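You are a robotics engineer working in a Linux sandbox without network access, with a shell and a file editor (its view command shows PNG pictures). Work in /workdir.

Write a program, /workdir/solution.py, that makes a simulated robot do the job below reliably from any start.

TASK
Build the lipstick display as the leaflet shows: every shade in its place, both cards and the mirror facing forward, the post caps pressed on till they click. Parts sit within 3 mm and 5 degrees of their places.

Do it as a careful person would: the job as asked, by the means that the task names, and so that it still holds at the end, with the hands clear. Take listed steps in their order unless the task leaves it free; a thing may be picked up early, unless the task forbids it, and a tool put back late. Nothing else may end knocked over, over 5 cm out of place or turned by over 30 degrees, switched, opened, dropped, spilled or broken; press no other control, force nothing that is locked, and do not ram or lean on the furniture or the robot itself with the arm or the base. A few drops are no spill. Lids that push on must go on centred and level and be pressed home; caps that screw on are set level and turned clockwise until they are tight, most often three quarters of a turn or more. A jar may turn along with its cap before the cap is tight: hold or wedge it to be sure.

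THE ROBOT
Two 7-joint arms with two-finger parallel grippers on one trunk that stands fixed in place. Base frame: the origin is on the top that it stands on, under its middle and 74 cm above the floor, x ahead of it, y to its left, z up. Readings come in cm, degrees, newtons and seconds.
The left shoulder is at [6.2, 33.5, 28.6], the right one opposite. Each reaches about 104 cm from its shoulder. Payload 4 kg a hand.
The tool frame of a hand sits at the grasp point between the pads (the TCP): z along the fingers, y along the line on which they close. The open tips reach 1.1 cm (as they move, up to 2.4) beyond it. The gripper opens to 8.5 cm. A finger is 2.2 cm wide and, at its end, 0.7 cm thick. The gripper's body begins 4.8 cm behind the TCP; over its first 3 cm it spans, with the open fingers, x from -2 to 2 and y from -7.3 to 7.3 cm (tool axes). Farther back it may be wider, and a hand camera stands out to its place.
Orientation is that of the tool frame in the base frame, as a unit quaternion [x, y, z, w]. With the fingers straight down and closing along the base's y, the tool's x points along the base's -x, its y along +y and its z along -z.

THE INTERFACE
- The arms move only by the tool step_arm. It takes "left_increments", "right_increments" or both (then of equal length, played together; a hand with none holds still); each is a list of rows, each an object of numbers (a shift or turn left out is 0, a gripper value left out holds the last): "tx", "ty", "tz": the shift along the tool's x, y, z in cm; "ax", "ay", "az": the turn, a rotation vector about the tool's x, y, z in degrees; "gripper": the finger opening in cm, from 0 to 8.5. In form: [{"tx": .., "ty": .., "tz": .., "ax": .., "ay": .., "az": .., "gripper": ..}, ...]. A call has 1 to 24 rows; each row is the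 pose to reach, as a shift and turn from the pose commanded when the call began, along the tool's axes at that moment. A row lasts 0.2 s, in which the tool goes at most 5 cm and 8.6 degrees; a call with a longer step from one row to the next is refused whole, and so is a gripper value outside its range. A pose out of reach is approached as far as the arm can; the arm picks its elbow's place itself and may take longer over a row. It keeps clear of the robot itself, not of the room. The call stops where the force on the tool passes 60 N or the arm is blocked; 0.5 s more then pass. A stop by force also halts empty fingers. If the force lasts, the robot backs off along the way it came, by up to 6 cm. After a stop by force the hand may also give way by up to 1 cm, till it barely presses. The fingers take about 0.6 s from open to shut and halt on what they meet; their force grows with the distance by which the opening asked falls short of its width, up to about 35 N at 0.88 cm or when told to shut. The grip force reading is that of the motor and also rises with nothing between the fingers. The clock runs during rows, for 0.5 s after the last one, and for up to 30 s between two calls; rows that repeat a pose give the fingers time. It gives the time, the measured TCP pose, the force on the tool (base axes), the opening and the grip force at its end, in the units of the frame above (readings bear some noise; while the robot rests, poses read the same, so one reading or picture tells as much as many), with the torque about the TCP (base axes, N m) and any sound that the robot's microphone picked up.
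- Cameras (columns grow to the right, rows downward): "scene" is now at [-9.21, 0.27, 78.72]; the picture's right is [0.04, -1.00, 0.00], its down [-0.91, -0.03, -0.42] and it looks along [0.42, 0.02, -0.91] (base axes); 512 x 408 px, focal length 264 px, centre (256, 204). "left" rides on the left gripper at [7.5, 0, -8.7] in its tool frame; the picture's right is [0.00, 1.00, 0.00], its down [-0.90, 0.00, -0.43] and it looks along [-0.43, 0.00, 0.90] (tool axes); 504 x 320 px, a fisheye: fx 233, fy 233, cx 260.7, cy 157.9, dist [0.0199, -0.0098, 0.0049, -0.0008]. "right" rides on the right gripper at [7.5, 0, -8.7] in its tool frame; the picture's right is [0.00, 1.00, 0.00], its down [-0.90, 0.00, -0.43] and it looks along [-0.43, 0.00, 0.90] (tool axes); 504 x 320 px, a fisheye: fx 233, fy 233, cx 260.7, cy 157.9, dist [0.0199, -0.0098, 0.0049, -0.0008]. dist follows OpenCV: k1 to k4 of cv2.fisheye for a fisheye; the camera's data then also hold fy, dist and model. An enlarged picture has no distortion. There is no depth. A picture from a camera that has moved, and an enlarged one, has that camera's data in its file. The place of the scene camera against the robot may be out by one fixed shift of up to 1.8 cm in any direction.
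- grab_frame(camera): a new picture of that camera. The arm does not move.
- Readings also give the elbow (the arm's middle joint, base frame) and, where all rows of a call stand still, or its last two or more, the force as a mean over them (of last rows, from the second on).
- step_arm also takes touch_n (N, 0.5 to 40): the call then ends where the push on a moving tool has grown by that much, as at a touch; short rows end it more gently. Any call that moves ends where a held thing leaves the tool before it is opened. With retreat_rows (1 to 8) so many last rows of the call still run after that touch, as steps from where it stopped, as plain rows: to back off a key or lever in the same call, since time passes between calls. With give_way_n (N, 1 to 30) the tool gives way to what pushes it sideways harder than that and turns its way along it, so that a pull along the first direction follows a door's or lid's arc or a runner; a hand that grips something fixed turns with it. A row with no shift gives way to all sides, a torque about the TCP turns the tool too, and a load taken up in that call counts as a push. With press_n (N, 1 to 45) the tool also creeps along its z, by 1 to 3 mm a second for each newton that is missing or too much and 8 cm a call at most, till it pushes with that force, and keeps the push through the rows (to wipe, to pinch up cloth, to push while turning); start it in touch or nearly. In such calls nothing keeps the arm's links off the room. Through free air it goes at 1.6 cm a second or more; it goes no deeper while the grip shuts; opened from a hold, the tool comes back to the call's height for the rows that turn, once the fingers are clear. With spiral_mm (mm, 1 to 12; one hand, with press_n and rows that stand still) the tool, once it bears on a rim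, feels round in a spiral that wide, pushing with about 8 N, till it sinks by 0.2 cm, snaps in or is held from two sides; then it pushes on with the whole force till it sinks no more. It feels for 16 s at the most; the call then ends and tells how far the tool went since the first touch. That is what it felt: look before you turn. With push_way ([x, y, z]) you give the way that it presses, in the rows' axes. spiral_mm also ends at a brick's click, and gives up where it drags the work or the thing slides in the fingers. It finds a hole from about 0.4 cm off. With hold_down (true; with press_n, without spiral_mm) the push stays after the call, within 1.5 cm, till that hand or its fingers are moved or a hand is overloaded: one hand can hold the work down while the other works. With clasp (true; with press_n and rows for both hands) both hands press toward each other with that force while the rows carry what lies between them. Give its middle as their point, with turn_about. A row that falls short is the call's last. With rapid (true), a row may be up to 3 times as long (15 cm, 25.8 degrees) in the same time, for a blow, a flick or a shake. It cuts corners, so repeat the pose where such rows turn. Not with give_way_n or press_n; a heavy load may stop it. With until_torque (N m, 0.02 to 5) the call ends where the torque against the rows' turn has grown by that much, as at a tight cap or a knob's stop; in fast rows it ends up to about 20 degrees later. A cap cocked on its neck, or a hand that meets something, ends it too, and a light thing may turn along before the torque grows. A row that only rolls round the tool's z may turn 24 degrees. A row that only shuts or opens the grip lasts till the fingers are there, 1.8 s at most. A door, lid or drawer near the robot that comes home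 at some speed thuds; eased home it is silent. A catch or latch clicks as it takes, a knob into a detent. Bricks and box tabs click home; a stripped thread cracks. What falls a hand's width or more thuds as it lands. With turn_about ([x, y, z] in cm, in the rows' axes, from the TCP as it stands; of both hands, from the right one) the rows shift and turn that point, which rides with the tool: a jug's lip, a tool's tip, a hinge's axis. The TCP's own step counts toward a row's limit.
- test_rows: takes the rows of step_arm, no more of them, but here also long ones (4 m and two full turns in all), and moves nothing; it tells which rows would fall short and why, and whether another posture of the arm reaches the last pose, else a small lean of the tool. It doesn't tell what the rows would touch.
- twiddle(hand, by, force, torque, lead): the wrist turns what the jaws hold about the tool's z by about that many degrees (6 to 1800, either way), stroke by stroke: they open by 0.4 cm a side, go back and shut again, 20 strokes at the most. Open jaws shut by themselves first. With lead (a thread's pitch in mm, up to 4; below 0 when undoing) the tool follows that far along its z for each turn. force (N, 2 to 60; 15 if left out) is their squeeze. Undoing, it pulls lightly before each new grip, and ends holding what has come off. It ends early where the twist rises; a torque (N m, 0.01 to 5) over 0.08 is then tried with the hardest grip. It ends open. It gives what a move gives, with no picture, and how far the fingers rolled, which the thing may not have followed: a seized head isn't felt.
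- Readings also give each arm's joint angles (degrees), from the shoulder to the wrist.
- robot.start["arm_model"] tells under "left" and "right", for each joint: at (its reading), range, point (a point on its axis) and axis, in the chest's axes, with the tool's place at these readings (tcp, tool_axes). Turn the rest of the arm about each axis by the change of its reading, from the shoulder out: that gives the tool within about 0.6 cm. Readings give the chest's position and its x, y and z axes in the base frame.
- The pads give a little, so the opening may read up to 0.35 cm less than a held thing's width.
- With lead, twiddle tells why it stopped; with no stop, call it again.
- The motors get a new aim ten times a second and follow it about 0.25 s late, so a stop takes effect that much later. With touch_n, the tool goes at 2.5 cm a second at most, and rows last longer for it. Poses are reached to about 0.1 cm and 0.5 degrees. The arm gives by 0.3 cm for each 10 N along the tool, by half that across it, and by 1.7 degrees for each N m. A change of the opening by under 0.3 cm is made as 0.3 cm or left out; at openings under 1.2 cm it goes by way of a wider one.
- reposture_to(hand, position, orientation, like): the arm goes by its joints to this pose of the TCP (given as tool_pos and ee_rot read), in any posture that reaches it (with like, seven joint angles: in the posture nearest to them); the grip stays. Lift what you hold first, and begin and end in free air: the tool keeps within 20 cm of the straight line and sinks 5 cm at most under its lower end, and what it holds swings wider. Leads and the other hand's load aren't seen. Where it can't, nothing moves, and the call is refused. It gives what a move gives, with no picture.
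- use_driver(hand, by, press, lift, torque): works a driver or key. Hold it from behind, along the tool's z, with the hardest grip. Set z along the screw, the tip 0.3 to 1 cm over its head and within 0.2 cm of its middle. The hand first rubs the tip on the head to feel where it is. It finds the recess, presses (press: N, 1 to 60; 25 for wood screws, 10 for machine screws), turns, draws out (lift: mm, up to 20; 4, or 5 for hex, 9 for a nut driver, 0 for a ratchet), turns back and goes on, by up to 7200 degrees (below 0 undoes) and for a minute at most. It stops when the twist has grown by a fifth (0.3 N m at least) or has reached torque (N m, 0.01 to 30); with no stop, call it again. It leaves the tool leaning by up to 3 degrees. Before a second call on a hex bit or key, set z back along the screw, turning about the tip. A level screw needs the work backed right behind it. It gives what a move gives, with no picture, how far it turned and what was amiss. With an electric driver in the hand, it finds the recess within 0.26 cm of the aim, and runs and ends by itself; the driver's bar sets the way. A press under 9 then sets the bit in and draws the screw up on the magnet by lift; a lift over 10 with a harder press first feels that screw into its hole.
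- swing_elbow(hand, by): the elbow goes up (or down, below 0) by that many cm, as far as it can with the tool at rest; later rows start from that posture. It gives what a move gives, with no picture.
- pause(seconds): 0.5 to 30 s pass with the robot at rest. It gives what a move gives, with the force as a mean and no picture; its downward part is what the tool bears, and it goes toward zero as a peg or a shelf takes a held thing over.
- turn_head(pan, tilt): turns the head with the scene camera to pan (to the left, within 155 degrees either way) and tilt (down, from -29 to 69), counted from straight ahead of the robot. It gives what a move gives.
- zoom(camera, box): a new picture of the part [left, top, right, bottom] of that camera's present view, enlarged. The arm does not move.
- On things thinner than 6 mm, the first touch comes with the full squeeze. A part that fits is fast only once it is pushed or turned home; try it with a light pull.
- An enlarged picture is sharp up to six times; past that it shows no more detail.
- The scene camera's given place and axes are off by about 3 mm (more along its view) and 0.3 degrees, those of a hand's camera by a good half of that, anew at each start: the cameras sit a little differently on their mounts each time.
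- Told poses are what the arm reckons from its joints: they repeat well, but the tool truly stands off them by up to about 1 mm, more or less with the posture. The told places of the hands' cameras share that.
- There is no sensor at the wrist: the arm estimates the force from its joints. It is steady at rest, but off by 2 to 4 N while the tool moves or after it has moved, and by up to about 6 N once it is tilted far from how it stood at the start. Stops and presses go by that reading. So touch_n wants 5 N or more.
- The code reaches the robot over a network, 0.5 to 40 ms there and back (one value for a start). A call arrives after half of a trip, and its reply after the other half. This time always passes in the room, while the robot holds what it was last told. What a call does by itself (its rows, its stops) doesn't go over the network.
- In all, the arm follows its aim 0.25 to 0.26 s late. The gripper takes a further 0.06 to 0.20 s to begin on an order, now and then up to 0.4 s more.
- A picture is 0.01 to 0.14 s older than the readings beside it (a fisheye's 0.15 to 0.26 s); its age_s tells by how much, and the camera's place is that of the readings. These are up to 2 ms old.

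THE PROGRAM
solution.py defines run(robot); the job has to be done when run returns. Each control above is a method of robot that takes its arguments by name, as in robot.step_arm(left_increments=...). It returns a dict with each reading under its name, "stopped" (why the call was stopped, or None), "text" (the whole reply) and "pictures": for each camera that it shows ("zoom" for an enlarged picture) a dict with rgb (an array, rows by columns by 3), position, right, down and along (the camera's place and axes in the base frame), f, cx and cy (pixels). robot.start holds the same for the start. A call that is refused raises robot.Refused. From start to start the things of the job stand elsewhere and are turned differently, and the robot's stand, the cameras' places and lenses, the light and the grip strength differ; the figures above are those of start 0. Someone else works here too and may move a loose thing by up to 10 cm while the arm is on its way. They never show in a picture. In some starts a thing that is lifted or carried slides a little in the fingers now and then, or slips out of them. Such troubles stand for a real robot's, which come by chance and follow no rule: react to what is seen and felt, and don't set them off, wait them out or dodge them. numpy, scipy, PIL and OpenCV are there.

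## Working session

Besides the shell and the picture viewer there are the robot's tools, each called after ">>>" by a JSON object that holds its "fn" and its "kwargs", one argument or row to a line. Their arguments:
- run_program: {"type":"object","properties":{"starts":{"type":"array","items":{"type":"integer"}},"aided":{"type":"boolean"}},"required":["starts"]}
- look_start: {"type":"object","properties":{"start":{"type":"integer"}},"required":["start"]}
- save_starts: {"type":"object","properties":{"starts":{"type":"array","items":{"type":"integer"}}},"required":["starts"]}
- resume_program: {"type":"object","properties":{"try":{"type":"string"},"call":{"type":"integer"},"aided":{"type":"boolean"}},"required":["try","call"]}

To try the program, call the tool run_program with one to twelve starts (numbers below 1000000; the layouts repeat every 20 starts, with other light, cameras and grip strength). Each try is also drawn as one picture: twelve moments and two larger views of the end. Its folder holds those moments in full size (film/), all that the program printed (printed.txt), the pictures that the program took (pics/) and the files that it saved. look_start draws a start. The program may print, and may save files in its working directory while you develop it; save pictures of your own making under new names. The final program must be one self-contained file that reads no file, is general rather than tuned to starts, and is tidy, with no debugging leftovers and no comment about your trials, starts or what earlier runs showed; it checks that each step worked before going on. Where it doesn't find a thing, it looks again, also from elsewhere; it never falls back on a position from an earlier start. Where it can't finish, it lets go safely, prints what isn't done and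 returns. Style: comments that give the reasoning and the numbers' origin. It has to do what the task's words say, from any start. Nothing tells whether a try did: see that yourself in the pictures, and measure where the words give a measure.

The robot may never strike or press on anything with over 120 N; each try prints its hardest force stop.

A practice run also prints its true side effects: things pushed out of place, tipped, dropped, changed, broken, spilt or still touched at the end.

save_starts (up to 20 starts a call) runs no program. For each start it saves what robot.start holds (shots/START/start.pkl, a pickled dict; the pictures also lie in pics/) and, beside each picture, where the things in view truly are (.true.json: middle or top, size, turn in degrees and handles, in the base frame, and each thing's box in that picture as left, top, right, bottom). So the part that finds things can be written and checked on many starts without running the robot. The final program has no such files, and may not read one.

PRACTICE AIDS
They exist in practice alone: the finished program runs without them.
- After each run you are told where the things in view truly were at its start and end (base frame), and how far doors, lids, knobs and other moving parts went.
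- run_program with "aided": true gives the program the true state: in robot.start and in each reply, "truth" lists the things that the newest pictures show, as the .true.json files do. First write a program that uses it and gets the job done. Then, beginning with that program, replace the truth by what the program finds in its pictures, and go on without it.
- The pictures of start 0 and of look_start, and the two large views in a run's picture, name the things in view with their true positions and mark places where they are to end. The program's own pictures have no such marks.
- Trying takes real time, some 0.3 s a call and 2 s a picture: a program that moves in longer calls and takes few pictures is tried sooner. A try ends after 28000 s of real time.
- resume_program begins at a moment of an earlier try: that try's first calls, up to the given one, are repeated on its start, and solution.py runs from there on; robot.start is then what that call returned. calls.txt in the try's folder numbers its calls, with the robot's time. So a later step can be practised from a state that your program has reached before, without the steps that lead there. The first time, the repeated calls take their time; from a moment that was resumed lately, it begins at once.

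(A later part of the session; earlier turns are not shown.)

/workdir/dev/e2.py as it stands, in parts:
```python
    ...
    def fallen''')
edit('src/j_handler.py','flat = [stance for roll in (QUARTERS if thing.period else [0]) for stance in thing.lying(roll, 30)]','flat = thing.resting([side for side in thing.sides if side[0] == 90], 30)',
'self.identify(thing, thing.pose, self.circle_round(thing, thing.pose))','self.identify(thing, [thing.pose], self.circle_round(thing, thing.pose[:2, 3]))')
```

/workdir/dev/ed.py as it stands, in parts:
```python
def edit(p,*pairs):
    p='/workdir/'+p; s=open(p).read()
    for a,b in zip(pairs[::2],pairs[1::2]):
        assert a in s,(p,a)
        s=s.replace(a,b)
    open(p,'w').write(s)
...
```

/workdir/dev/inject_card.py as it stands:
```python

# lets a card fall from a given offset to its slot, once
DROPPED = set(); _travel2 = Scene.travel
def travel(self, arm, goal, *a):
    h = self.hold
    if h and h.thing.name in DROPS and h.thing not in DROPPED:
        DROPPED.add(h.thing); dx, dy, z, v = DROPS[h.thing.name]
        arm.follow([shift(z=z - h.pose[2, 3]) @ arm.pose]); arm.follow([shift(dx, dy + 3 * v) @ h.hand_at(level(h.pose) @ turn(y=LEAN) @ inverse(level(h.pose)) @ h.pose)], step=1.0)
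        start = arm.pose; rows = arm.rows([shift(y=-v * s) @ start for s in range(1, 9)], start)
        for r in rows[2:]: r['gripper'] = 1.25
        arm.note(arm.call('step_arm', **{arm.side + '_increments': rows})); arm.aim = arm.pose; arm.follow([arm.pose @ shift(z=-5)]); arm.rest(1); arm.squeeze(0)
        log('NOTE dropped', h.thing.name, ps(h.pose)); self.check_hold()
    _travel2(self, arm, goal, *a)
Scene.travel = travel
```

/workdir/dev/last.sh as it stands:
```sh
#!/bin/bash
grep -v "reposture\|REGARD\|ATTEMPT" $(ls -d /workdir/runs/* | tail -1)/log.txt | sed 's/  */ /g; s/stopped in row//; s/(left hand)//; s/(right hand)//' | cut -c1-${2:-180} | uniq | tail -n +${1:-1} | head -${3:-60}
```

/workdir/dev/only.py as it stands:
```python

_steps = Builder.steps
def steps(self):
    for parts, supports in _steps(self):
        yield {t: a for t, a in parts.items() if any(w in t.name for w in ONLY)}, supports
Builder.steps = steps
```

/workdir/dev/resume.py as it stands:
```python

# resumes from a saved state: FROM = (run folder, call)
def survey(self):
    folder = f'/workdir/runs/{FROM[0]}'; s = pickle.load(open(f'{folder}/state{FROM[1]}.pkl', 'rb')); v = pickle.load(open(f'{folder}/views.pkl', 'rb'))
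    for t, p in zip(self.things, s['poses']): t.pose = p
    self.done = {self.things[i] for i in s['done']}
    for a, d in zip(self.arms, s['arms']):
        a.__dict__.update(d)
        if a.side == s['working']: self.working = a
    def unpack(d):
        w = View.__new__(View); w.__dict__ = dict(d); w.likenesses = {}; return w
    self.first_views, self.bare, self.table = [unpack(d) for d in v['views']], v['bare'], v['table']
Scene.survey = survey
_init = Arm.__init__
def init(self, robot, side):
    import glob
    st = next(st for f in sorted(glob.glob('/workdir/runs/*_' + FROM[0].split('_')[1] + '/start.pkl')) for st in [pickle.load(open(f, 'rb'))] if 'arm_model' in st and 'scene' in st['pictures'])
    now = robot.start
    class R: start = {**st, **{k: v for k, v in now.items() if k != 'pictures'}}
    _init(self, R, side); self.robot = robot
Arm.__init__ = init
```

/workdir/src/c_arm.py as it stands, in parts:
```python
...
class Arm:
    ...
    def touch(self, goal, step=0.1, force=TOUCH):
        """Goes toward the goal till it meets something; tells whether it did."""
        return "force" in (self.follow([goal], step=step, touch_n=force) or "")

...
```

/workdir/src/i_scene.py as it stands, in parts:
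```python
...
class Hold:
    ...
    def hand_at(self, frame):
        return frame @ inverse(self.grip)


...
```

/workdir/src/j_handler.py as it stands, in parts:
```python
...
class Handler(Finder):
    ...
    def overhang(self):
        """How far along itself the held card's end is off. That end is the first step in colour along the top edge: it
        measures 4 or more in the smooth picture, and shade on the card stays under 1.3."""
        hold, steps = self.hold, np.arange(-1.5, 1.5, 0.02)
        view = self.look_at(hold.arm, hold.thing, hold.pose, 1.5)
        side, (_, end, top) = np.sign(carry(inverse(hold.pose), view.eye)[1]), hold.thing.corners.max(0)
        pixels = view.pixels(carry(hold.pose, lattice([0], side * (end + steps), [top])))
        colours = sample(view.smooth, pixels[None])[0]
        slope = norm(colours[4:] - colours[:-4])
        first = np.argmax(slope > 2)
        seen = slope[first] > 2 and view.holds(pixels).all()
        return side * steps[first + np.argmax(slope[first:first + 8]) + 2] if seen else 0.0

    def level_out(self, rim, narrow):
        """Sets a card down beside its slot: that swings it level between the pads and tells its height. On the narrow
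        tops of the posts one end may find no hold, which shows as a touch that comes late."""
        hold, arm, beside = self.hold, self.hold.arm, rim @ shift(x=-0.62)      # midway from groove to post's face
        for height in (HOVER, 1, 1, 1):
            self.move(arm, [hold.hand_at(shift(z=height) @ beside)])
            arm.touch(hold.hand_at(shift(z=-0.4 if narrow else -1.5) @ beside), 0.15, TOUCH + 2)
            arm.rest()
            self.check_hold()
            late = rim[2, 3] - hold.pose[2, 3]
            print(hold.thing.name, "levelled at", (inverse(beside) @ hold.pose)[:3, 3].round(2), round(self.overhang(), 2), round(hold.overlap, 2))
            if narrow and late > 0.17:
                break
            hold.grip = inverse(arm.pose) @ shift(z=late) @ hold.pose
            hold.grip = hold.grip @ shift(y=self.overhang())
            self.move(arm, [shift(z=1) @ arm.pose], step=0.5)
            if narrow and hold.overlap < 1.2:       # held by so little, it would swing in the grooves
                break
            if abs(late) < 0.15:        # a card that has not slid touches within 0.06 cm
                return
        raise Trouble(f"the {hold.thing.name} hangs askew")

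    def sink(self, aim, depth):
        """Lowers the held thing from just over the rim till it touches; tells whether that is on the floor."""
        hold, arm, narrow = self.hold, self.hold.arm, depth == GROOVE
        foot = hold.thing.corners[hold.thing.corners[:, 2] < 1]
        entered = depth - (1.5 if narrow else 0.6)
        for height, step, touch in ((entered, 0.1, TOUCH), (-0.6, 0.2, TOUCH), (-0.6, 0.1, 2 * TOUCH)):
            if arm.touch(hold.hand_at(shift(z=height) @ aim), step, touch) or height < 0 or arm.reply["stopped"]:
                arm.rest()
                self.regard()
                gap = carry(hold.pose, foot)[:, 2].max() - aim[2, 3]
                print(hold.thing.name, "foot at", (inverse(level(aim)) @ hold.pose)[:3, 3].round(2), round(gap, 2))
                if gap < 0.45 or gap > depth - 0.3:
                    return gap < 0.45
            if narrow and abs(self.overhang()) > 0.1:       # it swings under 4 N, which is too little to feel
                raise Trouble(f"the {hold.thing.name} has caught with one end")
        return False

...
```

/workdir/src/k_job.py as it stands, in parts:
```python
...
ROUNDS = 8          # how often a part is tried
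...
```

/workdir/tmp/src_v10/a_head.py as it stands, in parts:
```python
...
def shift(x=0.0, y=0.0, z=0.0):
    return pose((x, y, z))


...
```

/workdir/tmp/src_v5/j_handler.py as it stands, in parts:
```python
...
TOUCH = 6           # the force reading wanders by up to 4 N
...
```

```bash
cd /workdir; sed -n '/^\[18[6-9] /p;/^\[19[0-9] /p;/^\[2[0-2][0-9] /p' runs/054_start46/log.txt | grep "fit#" | sed 's/  */ /g' | cut -c1-170; ls runs/054_start46/pics | sed -n '/^8[0-2][0-9].*png/p' | tr '\n' ' '
```

```text
[186 858s] fit#18 look_again header card d [-0.01 -0.03 0. ] [ 0. 0. -0.08] q 0.93 TRUE gap [ 0.12 -0.24 0.5 ] tilt 2 yaw -90.0
[190 860s] fit#19 take header card d [-0.01 -0.19 0. ] [0. 0. 0.] q 0.89 TRUE gap [ 0.03 -0.23 0.5 ] tilt 0 yaw -90.0
[199 876s] fit#20 regard/lower header card d [0. 0.03 0. ] [ 0.39 -0. 0. ] q 0.9 TRUE gap [ 0.08 -0.25 0.53] tilt 3 yaw -90.0
[200 876s] fit#21 sight header card d [ 0.05 -0.01 0. ] [0. 0. 0.02] q 0.83 
[216 892s] fit#22 regard/lower header card d [0. 0. 0.] [ 0.22 -0. -0.06] q 0.7 TRUE gap [ 0.06 -0.3 0.3 ] tilt 2 yaw -90.0
[217 892s] fit#23 sight header card d [0.06 0.01 0. ] [ 0. 0. -0.05] q 0.84 
[224 903s] fit#24 regard/sink header card d [ 0. -0.02 0. ] [-0.03 -0. -0.02] q 0.67 TRUE gap [0.05 0.07 1.14] tilt 18 yaw -90.0
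[229 912s] fit#25 regard/sink header card d [ 0. -0.01 0. ] [-0.11 -0. 0.07] q 0.85 TRUE gap [0.01 0.33 1.46] tilt 24 yaw -90.0
800_zoom.png 810_zoom.png 818_zoom.png 827_zoom.png 
```

```bash
cd /workdir/dev; cat > e_tmp.py <<'E'
from ed import *
edit('src/j_handler.py','''measures 4 or more in the smooth picture, and shade on the card stays under 1.3."""''','''measures 4 or more in the smooth picture, and shade on the card stays under 1.3. NaN if it is not seen."""''',
'''+ 2] if seen else 0.0''','''+ 2] if seen else np.nan''',
'''        tops of the posts one end may find no hold, which shows as a touch that comes late."""''','''        tops of the posts one end may find no hold, which shows as a touch that comes late or not at all."""''',
'''            arm.touch(hold.hand_at(shift(z=-0.4 if narrow else -1.5) @ beside), 0.15, TOUCH + 2)
''','''            # It takes up to 8 N at a card's end to swing it; under twice that force the arm gives by 0.5 cm.
            touched = arm.touch(hold.hand_at(shift(z=-0.9 if narrow else -2) @ beside), 0.15, 16)
''','''            if narrow and late > 0.17:''','''            if not touched or narrow and late > 0.17:''',
'''hold.grip @ shift(y=self.overhang())''','''hold.grip @ shift(y=np.nan_to_num(self.overhang()))''',
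'''            if narrow and abs(self.overhang()) > 0.1:       # it swings under 4 N, which is too little to feel
''','''            if narrow and not abs(self.overhang()) < 0.1:       # it may swing under less force than can be felt
''')
E
python3 e_tmp.py; cd ..; cat > dev/from.py <<'E'
FROM=('035_start46',355)
ONLY=('header',); DROPS={'header card':(-4.0,2,2.6,0.0)}; ROUNDS=3; LEAN=25
E
dev/mk.sh dev/from.py dev/resume.py dev/only.py dev/inject_card.py
```

```text
ok
```

>>> {"fn": "resume_program", "kwargs": {
  "try": "035_start46",
  "call": 355,
  "aided": true
}}

```text
start 46: the program ran to its end; ended at 888 s after 409 calls; force stops 0; side effects: none; picture: runs/055_start46/film.png
truly, at the start (base frame, cm): grooved post middle [37.0, 40.0, 8.9], turned -90.0 degrees; grooved post middle [37.0, 34.0, 8.9], turned -90.0 degrees; header card middle [41.3, 31.5, 4.0], turned -90.0 degrees; shade strip middle [32.7, 31.5, 2.4], turned -90.0 degrees; round mirror middle [37.0, 24.5, 6.6], turned -90.0 degrees; gloss riser middle [16.9, 49.0, 2.2], turned -5.0 degrees; wand pot middle [10.1, 6.7, 3.4], turned 119.0 degrees; red tester lipstick middle [40.4, -7.8, 3.6], turned 140.0 degrees; orange tester lipstick middle [14.8, -4.2, 3.6], turned 10.0 degrees; pink tester lipstick middle [16.5, -32.5, 3.6], turned 102.0 degrees; purple tester lipstick middle [30.2, -44.8, 3.6], turned -60.0 degrees; beige tester lipstick middle [22.5, -44.8, 3.6], turned -169.0 degrees; brown tester lipstick middle [14.8, -15.1, 3.6], turned 57.0 degrees; pink tester gloss middle [27.3, -32.3, 3.9], turned -75.0 degrees; orange tester gloss middle [39.6, -36.8, 3.9], turned -104.0 degrees; red tester gloss middle [32.8, -26.1, 3.9], turned -122.0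 degrees
truly, at the end (base frame, cm): grooved post middle [34.2, 10.5, 9.2], turned -90.0 degrees; grooved post middle [34.2, -12.5, 9.2], turned 90.0 degrees; header card middle [41.4, 31.3, 4.0], turned 90.0 degrees; shade strip middle [32.7, 31.5, 2.4], turned -90.0 degrees; round mirror middle [37.0, 24.5, 6.6], turned -90.0 degrees; gloss riser middle [16.9, 49.0, 2.2], turned -5.0 degrees; red tester lipstick middle [40.4, -7.8, 3.6], turned 140.0 degrees; orange tester lipstick middle [14.8, -4.2, 3.6], turned 10.0 degrees; pink tester lipstick middle [16.5, -32.5, 3.6], turned 102.0 degrees; purple tester lipstick middle [30.2, -44.8, 3.6], turned -60.0 degrees; beige tester lipstick middle [22.5, -44.8, 3.6], turned -169.0 degrees; brown tester lipstick middle [14.8, -15.1, 3.6], turned 57.0 degrees; pink tester gloss middle [27.3, -32.3, 3.9], turned -75.0 degrees; orange tester gloss middle [39.6, -36.8, 3.9], turned -104.0 degrees; red tester gloss middle [32.8, -26.1, 3.9], turned -122.0 degrees; purple tester gloss middle [39.8, -23.3, 3.9], turned -119.0 degrees
Not done: mirror, header card, shade strip, gloss riser, pink gloss, orange gloss, red gloss, purple gloss, red lipstick, orange lipstick, pink lipstick, purple lipstick, beige lipstick, brown lipstick, wand pot, post cap, post cap.
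```

```bash
cd /workdir; dev/last.sh 8 170 70
```

```text
[26 412s] NOTE dropped header card [39.55 33.58 7.07] yaw 0.1 tilt 24.6
[27 413s] PRINT Trouble: the header card has slipped out of the fingers.
[28 414s] CIRCLE header card [41.37 31.56]
[52 432s] IDENT#0 header card 3 11 [41.37 31.56 0.5 ] yaw -0.0 tilt 0.0 -> [37.88 33.56 2.47] yaw 0.8 tilt 90.4 TRUE gap [ 0.02 -0.01 0.06] tilt 90 yaw -89.0
[52 432s] FIND header card [37.88 33.56 2.47] yaw 0.8 tilt 90.4 TRUE gap [ 0.02 -0.01 0.06] tilt 90 yaw -89.0 [([41.4, 33.6, 2.5], 90)]
[62 459s] fit#3 look_again header card d [0.62 0.22 0. ] [0. 0. 0.52] q 0.53 TRUE gap [ 0.25 -0.63 0.06] tilt 90 yaw -89.0
[63 464s] step l 23 {'touch_n': 10} pos [43. 39.27 7.85] F [1. 0.5 2.9] [-0.38 -0.12 -0.03] w 4.0 0.0 | 
[64 465s] step l 1 {} pos [43.09 39.25 7.85] F [0.3 0.6 3.3] [-0.47 -0.18 -0.09] w 0.0 33.7 | 
[64 465s] PRINT Trouble: the fingers closed to 0.0 cm, not on the header card.
[65 467s] CIRCLE header card [41.38 33.61]
[89 483s] IDENT#1 header card 3 11 [37.88 33.56 2.47] yaw 0.8 tilt 90.4 -> [36.85 33.3 2.47] yaw 6.0 tilt 90.3 TRUE gap [ 0.07 -0.06 0.05] tilt 90 yaw -84.0
[89 483s] FIND header card [36.85 33.3 2.47] yaw 6.0 tilt 90.3 TRUE gap [ 0.07 -0.06 0.05] tilt 90 yaw -84.0 [([40.4, 33.6, 2.5], 90)]
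[98 505s] fit#4 look_again header card d [-0.02 0.12 0. ] [ 0. 0. -0.05] q 0.71 TRUE gap [ 0.19 -0.03 0.05] tilt 90 yaw -84.0
[99 510s] step l 24 {'touch_n': 10} pos [41.33 31.29 8.63] F [1.9 1.1 1.3] [-0.24 0.25 0.06] w 4.08 0.2 | 
[100 511s] step l 2 {'touch_n': 10} pos [41.05 31.28 9.33] F [1.9 1.7 1.4] [-0.21 0.28 0.04] w 4.04 0.5 | 
[101 512s] step l 1 {} pos [41.21 31.27 9.64] F [4. 0.5 8.6] [0.18 0.34 0.31] w 0.36 37.2 | 
[110 527s] fit#5 regard/lower header card d [0. 0.01 0. ] [ 0.33 -0. 0.76] q 0.51 TRUE gap [-0.03 -0.06 -0.34] tilt 1 yaw 91.0
[111 527s] fit#6 sight header card d [ 0.04 -0.04 0. ] [ 0. 0. -0.16] q 0.82 
[113 533s] step l 24 {'touch_n': 16} pos [42.02 33.87 10.92] F [ 0.4 2.1 11.7] [-0.44 0.2 0.02] w 0.28 37.0 | 
[114 534s] step l 12 {'touch_n': 16} pos [42.06 33.79 10.94] F [1.8 0.8 2.1] [-0.21 0.33 0.02] w 0.28 37.0 |  6 : TOUCH 
[116 536s] PRINT header card levelled at [-0.02 0.02 0.33] nan 1.03
[120 540s] step l 21 {'touch_n': 16} pos [41.99 33.74 10.9 ] F [2.1 1.6 1.7] [-0.27 0.42 -0.02] w 0.28 36.2 |  14 : TOUCH 
[122 541s] PRINT header card levelled at [-0.06 0.07 -0.04] nan 0.69
[127 544s] fit#7 regard/lower header card d [0. 0. 0.] [-0. -0. 0.] q 0.58 TRUE gap [-0.02 -0.16 0.02] tilt 1 yaw 90.0
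[128 544s] fit#8 sight header card d [ 0.01 -0.01 0. ] [ 0. 0. -0.35] q 0.68 
[131 548s] step l 10 {'touch_n': 6} pos [41.24 33.72 10.92] F [0.1 1.3 2. ] [0.07 0.16 0.05] w 0.28 36.8 |  8 : TOUCH 
[133 549s] fit#9 regard/sink header card d [ 0. -0.02 0. ] [-0. -0. -0.11] q 0.52 TRUE gap [ 0.01 -0.17 -0.01] tilt 1 yaw 90.0
[133 549s] PRINT header card foot at [-0.01 -0.08 1.81] 1.83
[135 550s] fit#10 sight header card d [0.1 0.05 0. ] [0. 0. 0.03] q 0.67 
[137 557s] step l 24 {'touch_n': 16} pos [41.94 33.83 10.94] F [1.8 0.5 5.4] [-0.59 0.23 -0.1 ] w 0.28 36.8 | 
[138 558s] step l 13 {'touch_n': 16} pos [42. 33.77 10.92] F [2.1 0.1 1.6] [-0.06 0.39 -0.11] w 0.28 36.7 |  7 : TOUCH 
[140 559s] PRINT header card levelled at [0. 0.06 0.04] nan 0.69
[145 562s] fit#11 regard/lower header card d [0. 0.01 0. ] [-0. 0. -0.] q 0.54 TRUE gap [ 0.01 -0.12 0.08] tilt 1 yaw 90.0
[146 562s] fit#12 sight header card d [0.15 0.01 0. ] [0. 0. 0.15] q 0.67 
[149 566s] step l 10 {'touch_n': 6} pos [41.4 33.79 10.38] F [ 1.4 -0.3 2. ] [-0.06 0.12 0. ] w 0.28 36.4 | 
[150 569s] step l 10 {'touch_n': 6} pos [41.42 33.88 9.11] F [0.9 0.4 1.6] [-0.13 0.18 0.01] w 0.28 37.3 |  10 : TOUCH 
[152 570s] fit#13 regard/sink header card d [0. 0.03 0. ] [0. 0. 0.26] q 0.62 TRUE gap [-0.08 -0.15 0.02] tilt 1 yaw 90.0
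[152 570s] PRINT header card foot at [ 0.03 -0.01 -0.01] -0.0
[163 579s] fit#14 look_again header card d [ 0.14 -0.06 0. ] [ 0. 0. -0.09] q 0.91 TRUE gap [ 0.03 -0.03 0. ] tilt 0 yaw 90.0
[163 579s] PRINT Trouble: the header card had fallen and has been turned.
[164 580s] CIRCLE header card [41.27 31.43]
[189 598s] IDENT#2 header card 3 11 [41.27 31.43 0.5 ] yaw 180.0 tilt 0.0 -> [41.22 31.49 0.36] yaw 180.0 tilt 0.8 TRUE gap [ 0.06 -0.05 0.14] tilt 0 yaw 90.0
[189 598s] FIND header card [41.22 31.49 0.36] yaw 180.0 tilt 0.8 TRUE gap [ 0.06 -0.05 0.14] tilt 0 yaw 90.0 [([41.3, 31.4, 4.0], 0)]
[189 598s] PLAN header card [41.22 31.49 0.36] yaw 180.0 tilt 0.8 -> left pick yaw -90 to [34. -1. 10.] 0 put yaw 90 lean 0 cost 1.9
[198 618s] fit#15 look_again header card d [-0.05 0.07 0. ] [0. 0. 0.12] q 0.8 TRUE gap [-0.01 -0.1 0.14] tilt 0 yaw 90.0
[200 623s] step l 14 {'touch_n': 8} pos [41.39 33.74 5.63] F [1.8 1.4 1.2] [-0.29 0.41 0.13] w 2.32 0.2 | 
[202 624s] fit#16 look_again header card d [0.02 0.04 0. ] [ 0. 0. -0.06] q 0.95 TRUE gap [-0.05 -0.09 0.14] tilt 0 yaw 90.0
[204 626s] step l 1 {} pos [41.36 33.73 5.65] F [0.9 1. 0.9] [-0.26 0.44 0.06] w 0.28 36.5 | 
[206 626s] fit#17 take header card d [-0.02 0.03 0. ] [0. 0. 0.] q 0.87 TRUE gap [-0.08 -0.1 0.14] tilt 0 yaw 90.0
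[216 645s] fit#18 regard/lower header card d [ 0. -0.05 0. ] [-0.2 0. -0.08] q 0.57 TRUE gap [ 0.04 0.04 -0.67] tilt 6 yaw -90.0
[217 645s] fit#19 sight header card d [0.01 0.06 0. ] [ 0. 0. -0.07] q 0.81 
[219 651s] step l 24 {'touch_n': 16} pos [33.59 -3.53 22.44] F [ 1.8 -0.1 9.1] [0.08 0.45 0. ] w 0.28 36.3 | 
[220 653s] step l 6 {'touch_n': 16} pos [33.62 -3.68 22.44] F [ 1.1 1.5 22.9] [0.13 0.59 0.05] w 0.28 36.1 | 
[222 654s] PRINT header card levelled at [ 0.13 -0.27 0.39] nan 4.07
[222 654s] PRINT Trouble: the header card hangs askew.
[232 672s] fit#20 regard/lower header card d [0. 0.03 0. ] [ 0.54 0. -0.13] q 0.56 TRUE gap [-0.04 -0.14 -0.38] tilt 1 yaw 90.0
[234 679s] step l 24 {'touch_n': 16} pos [42.04 33.76 7.92] F [ 1. -0.2 1.9] [0.1 0.32 0.05] w 0.28 36.1 |  24 : TOUCH 
[236 680s] PRINT header card levelled at [ 0.01 -0.01 0.53] nan 4.08
[240 685s] step l 20 {'touch_n': 16} pos [42.04 33.76 7.91] F [2.2 1.1 1.4] [-0.36 0.44 -0.01] w 0.28 37.1 |  13 : TOUCH 
[242 686s] PRINT header card levelled at [-0.05 0.02 -0.04] nan 3.54
[247 688s] fit#21 regard/lower header card d [ 0. -0.01 0. ] [-0.01 0. -0.03] q 0.75 TRUE gap [-0.03 -0.13 0.12] tilt 1 yaw 90.0
[250 692s] step l 10 {'touch_n': 6} pos [41.4 33.7 7.35] F [-0.5 0.1 1.7] [ 0. 0.44 -0.18] w 0.32 36.5 | 
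[251 695s] step l 10 {'touch_n': 6} pos [41.36 33.71 6.12] F [0.6 1.6 1.9] [-0.33 0.49 -0.08] w 0.32 36.5 |  10 : TOUCH 
[253 696s] fit#22 regard/sink header card d [0. 0.03 0. ] [ 0.02 -0. -0.04] q 0.75 TRUE gap [-0.09 -0.19 0.15] tilt 1 yaw 90.0
[253 696s] PRINT header card foot at [ 0.01 -0.02 -0.01] 0.09
[264 705s] fit#23 look_again header card d [ 0.07 -0.08 0. ] [0. 0. 0.11] q 0.89 TRUE gap [-0. -0.13 0.14] tilt 0 yaw 90.0
[264 705s] PLAN header card [41.28 31.47 0.36] yaw -179.8 tilt 0.8 -> left pick yaw -90 to [34. -1. 10.] 0 put yaw 90 lean 0 cost 1.9
[273 711s] fit#24 look_again header card d [-0.02 -0. 0. ] [ 0. 0. -0.14] q 0.81 TRUE gap [-0. -0.15 0.14] tilt 0 yaw 90.0
[275 715s] step l 14 {'touch_n': 8} pos [41.34 33.71 5.74] F [1.5 0.6 2.9] [-0.16 0.26 0.13] w 2.28 0.1 | 
[277 716s] fit#25 look_again header card d [-0.04 -0.02 0. ] [ 0. 0. -0.06] q 0.93 TRUE gap [ 0.02 -0.19 0.14] tilt 0 yaw 90.0
```

```bash
cd /workdir; wc -l src/*.py; ls dev runs | tail -120
```

```text
   107 src/a_head.py
    82 src/b_view.py
   189 src/c_arm.py
   111 src/d_shapes.py
   311 src/e_parts.py
   107 src/f_fit.py
   155 src/g_search.py
   153 src/h_plan.py
   365 src/i_scene.py
   405 src/j_handler.py
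   131 src/k_job.py
  2116 total
003_start0
004_start0
005_start0
006_start0
007_start0
007_start4
007_start5
008_start4
009_start0
009_start1
009_start2
009_start3
009_start4
009_start5
009_start6
009_start7
009_start8
009_start9
010_start10
010_start11
010_start12
010_start13
010_start14
010_start15
010_start16
010_start17
010_start18
010_start19
011_start0
012_start0
013_start0
013_start1
013_start2
013_start3
013_start5
013_start6
014_start0
014_start1
014_start2
014_start3
014_start5
014_start6
015_start0
015_start2
015_start5
015_start6
016_start0
016_start2
016_start6
016_start7
017_start0
017_start13
017_start2
017_start4
017_start7
018_start0
018_start4
019_start2
019_start5
020_start1
020_start3
020_start8
021_start21
021_start26
021_start28
021_start30
021_start31
022_start0
022_start26
022_start28
022_start4
023_start20
023_start24
023_start33
023_start35
024_start20
024_start24
025_start24
026_start1
026_start2
026_start5
026_start8
027_start36
027_start37
027_start38
027_start39
028_start37
029_start37
030_start37
031_start37
032_start37
033_start37
034_start40
034_start41
034_start42
034_start43
034_start44
035_start45
035_start46
035_start47
036_start46
037_start46
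038_start46
039_start46
040_start46
041_start46
042_start46
043_start47
044_start45
045_start46
046_start46
047_start46
048_start46
049_start46
050_start46
051_start46
052_start46
053_start46
054_start46
055_start46
```

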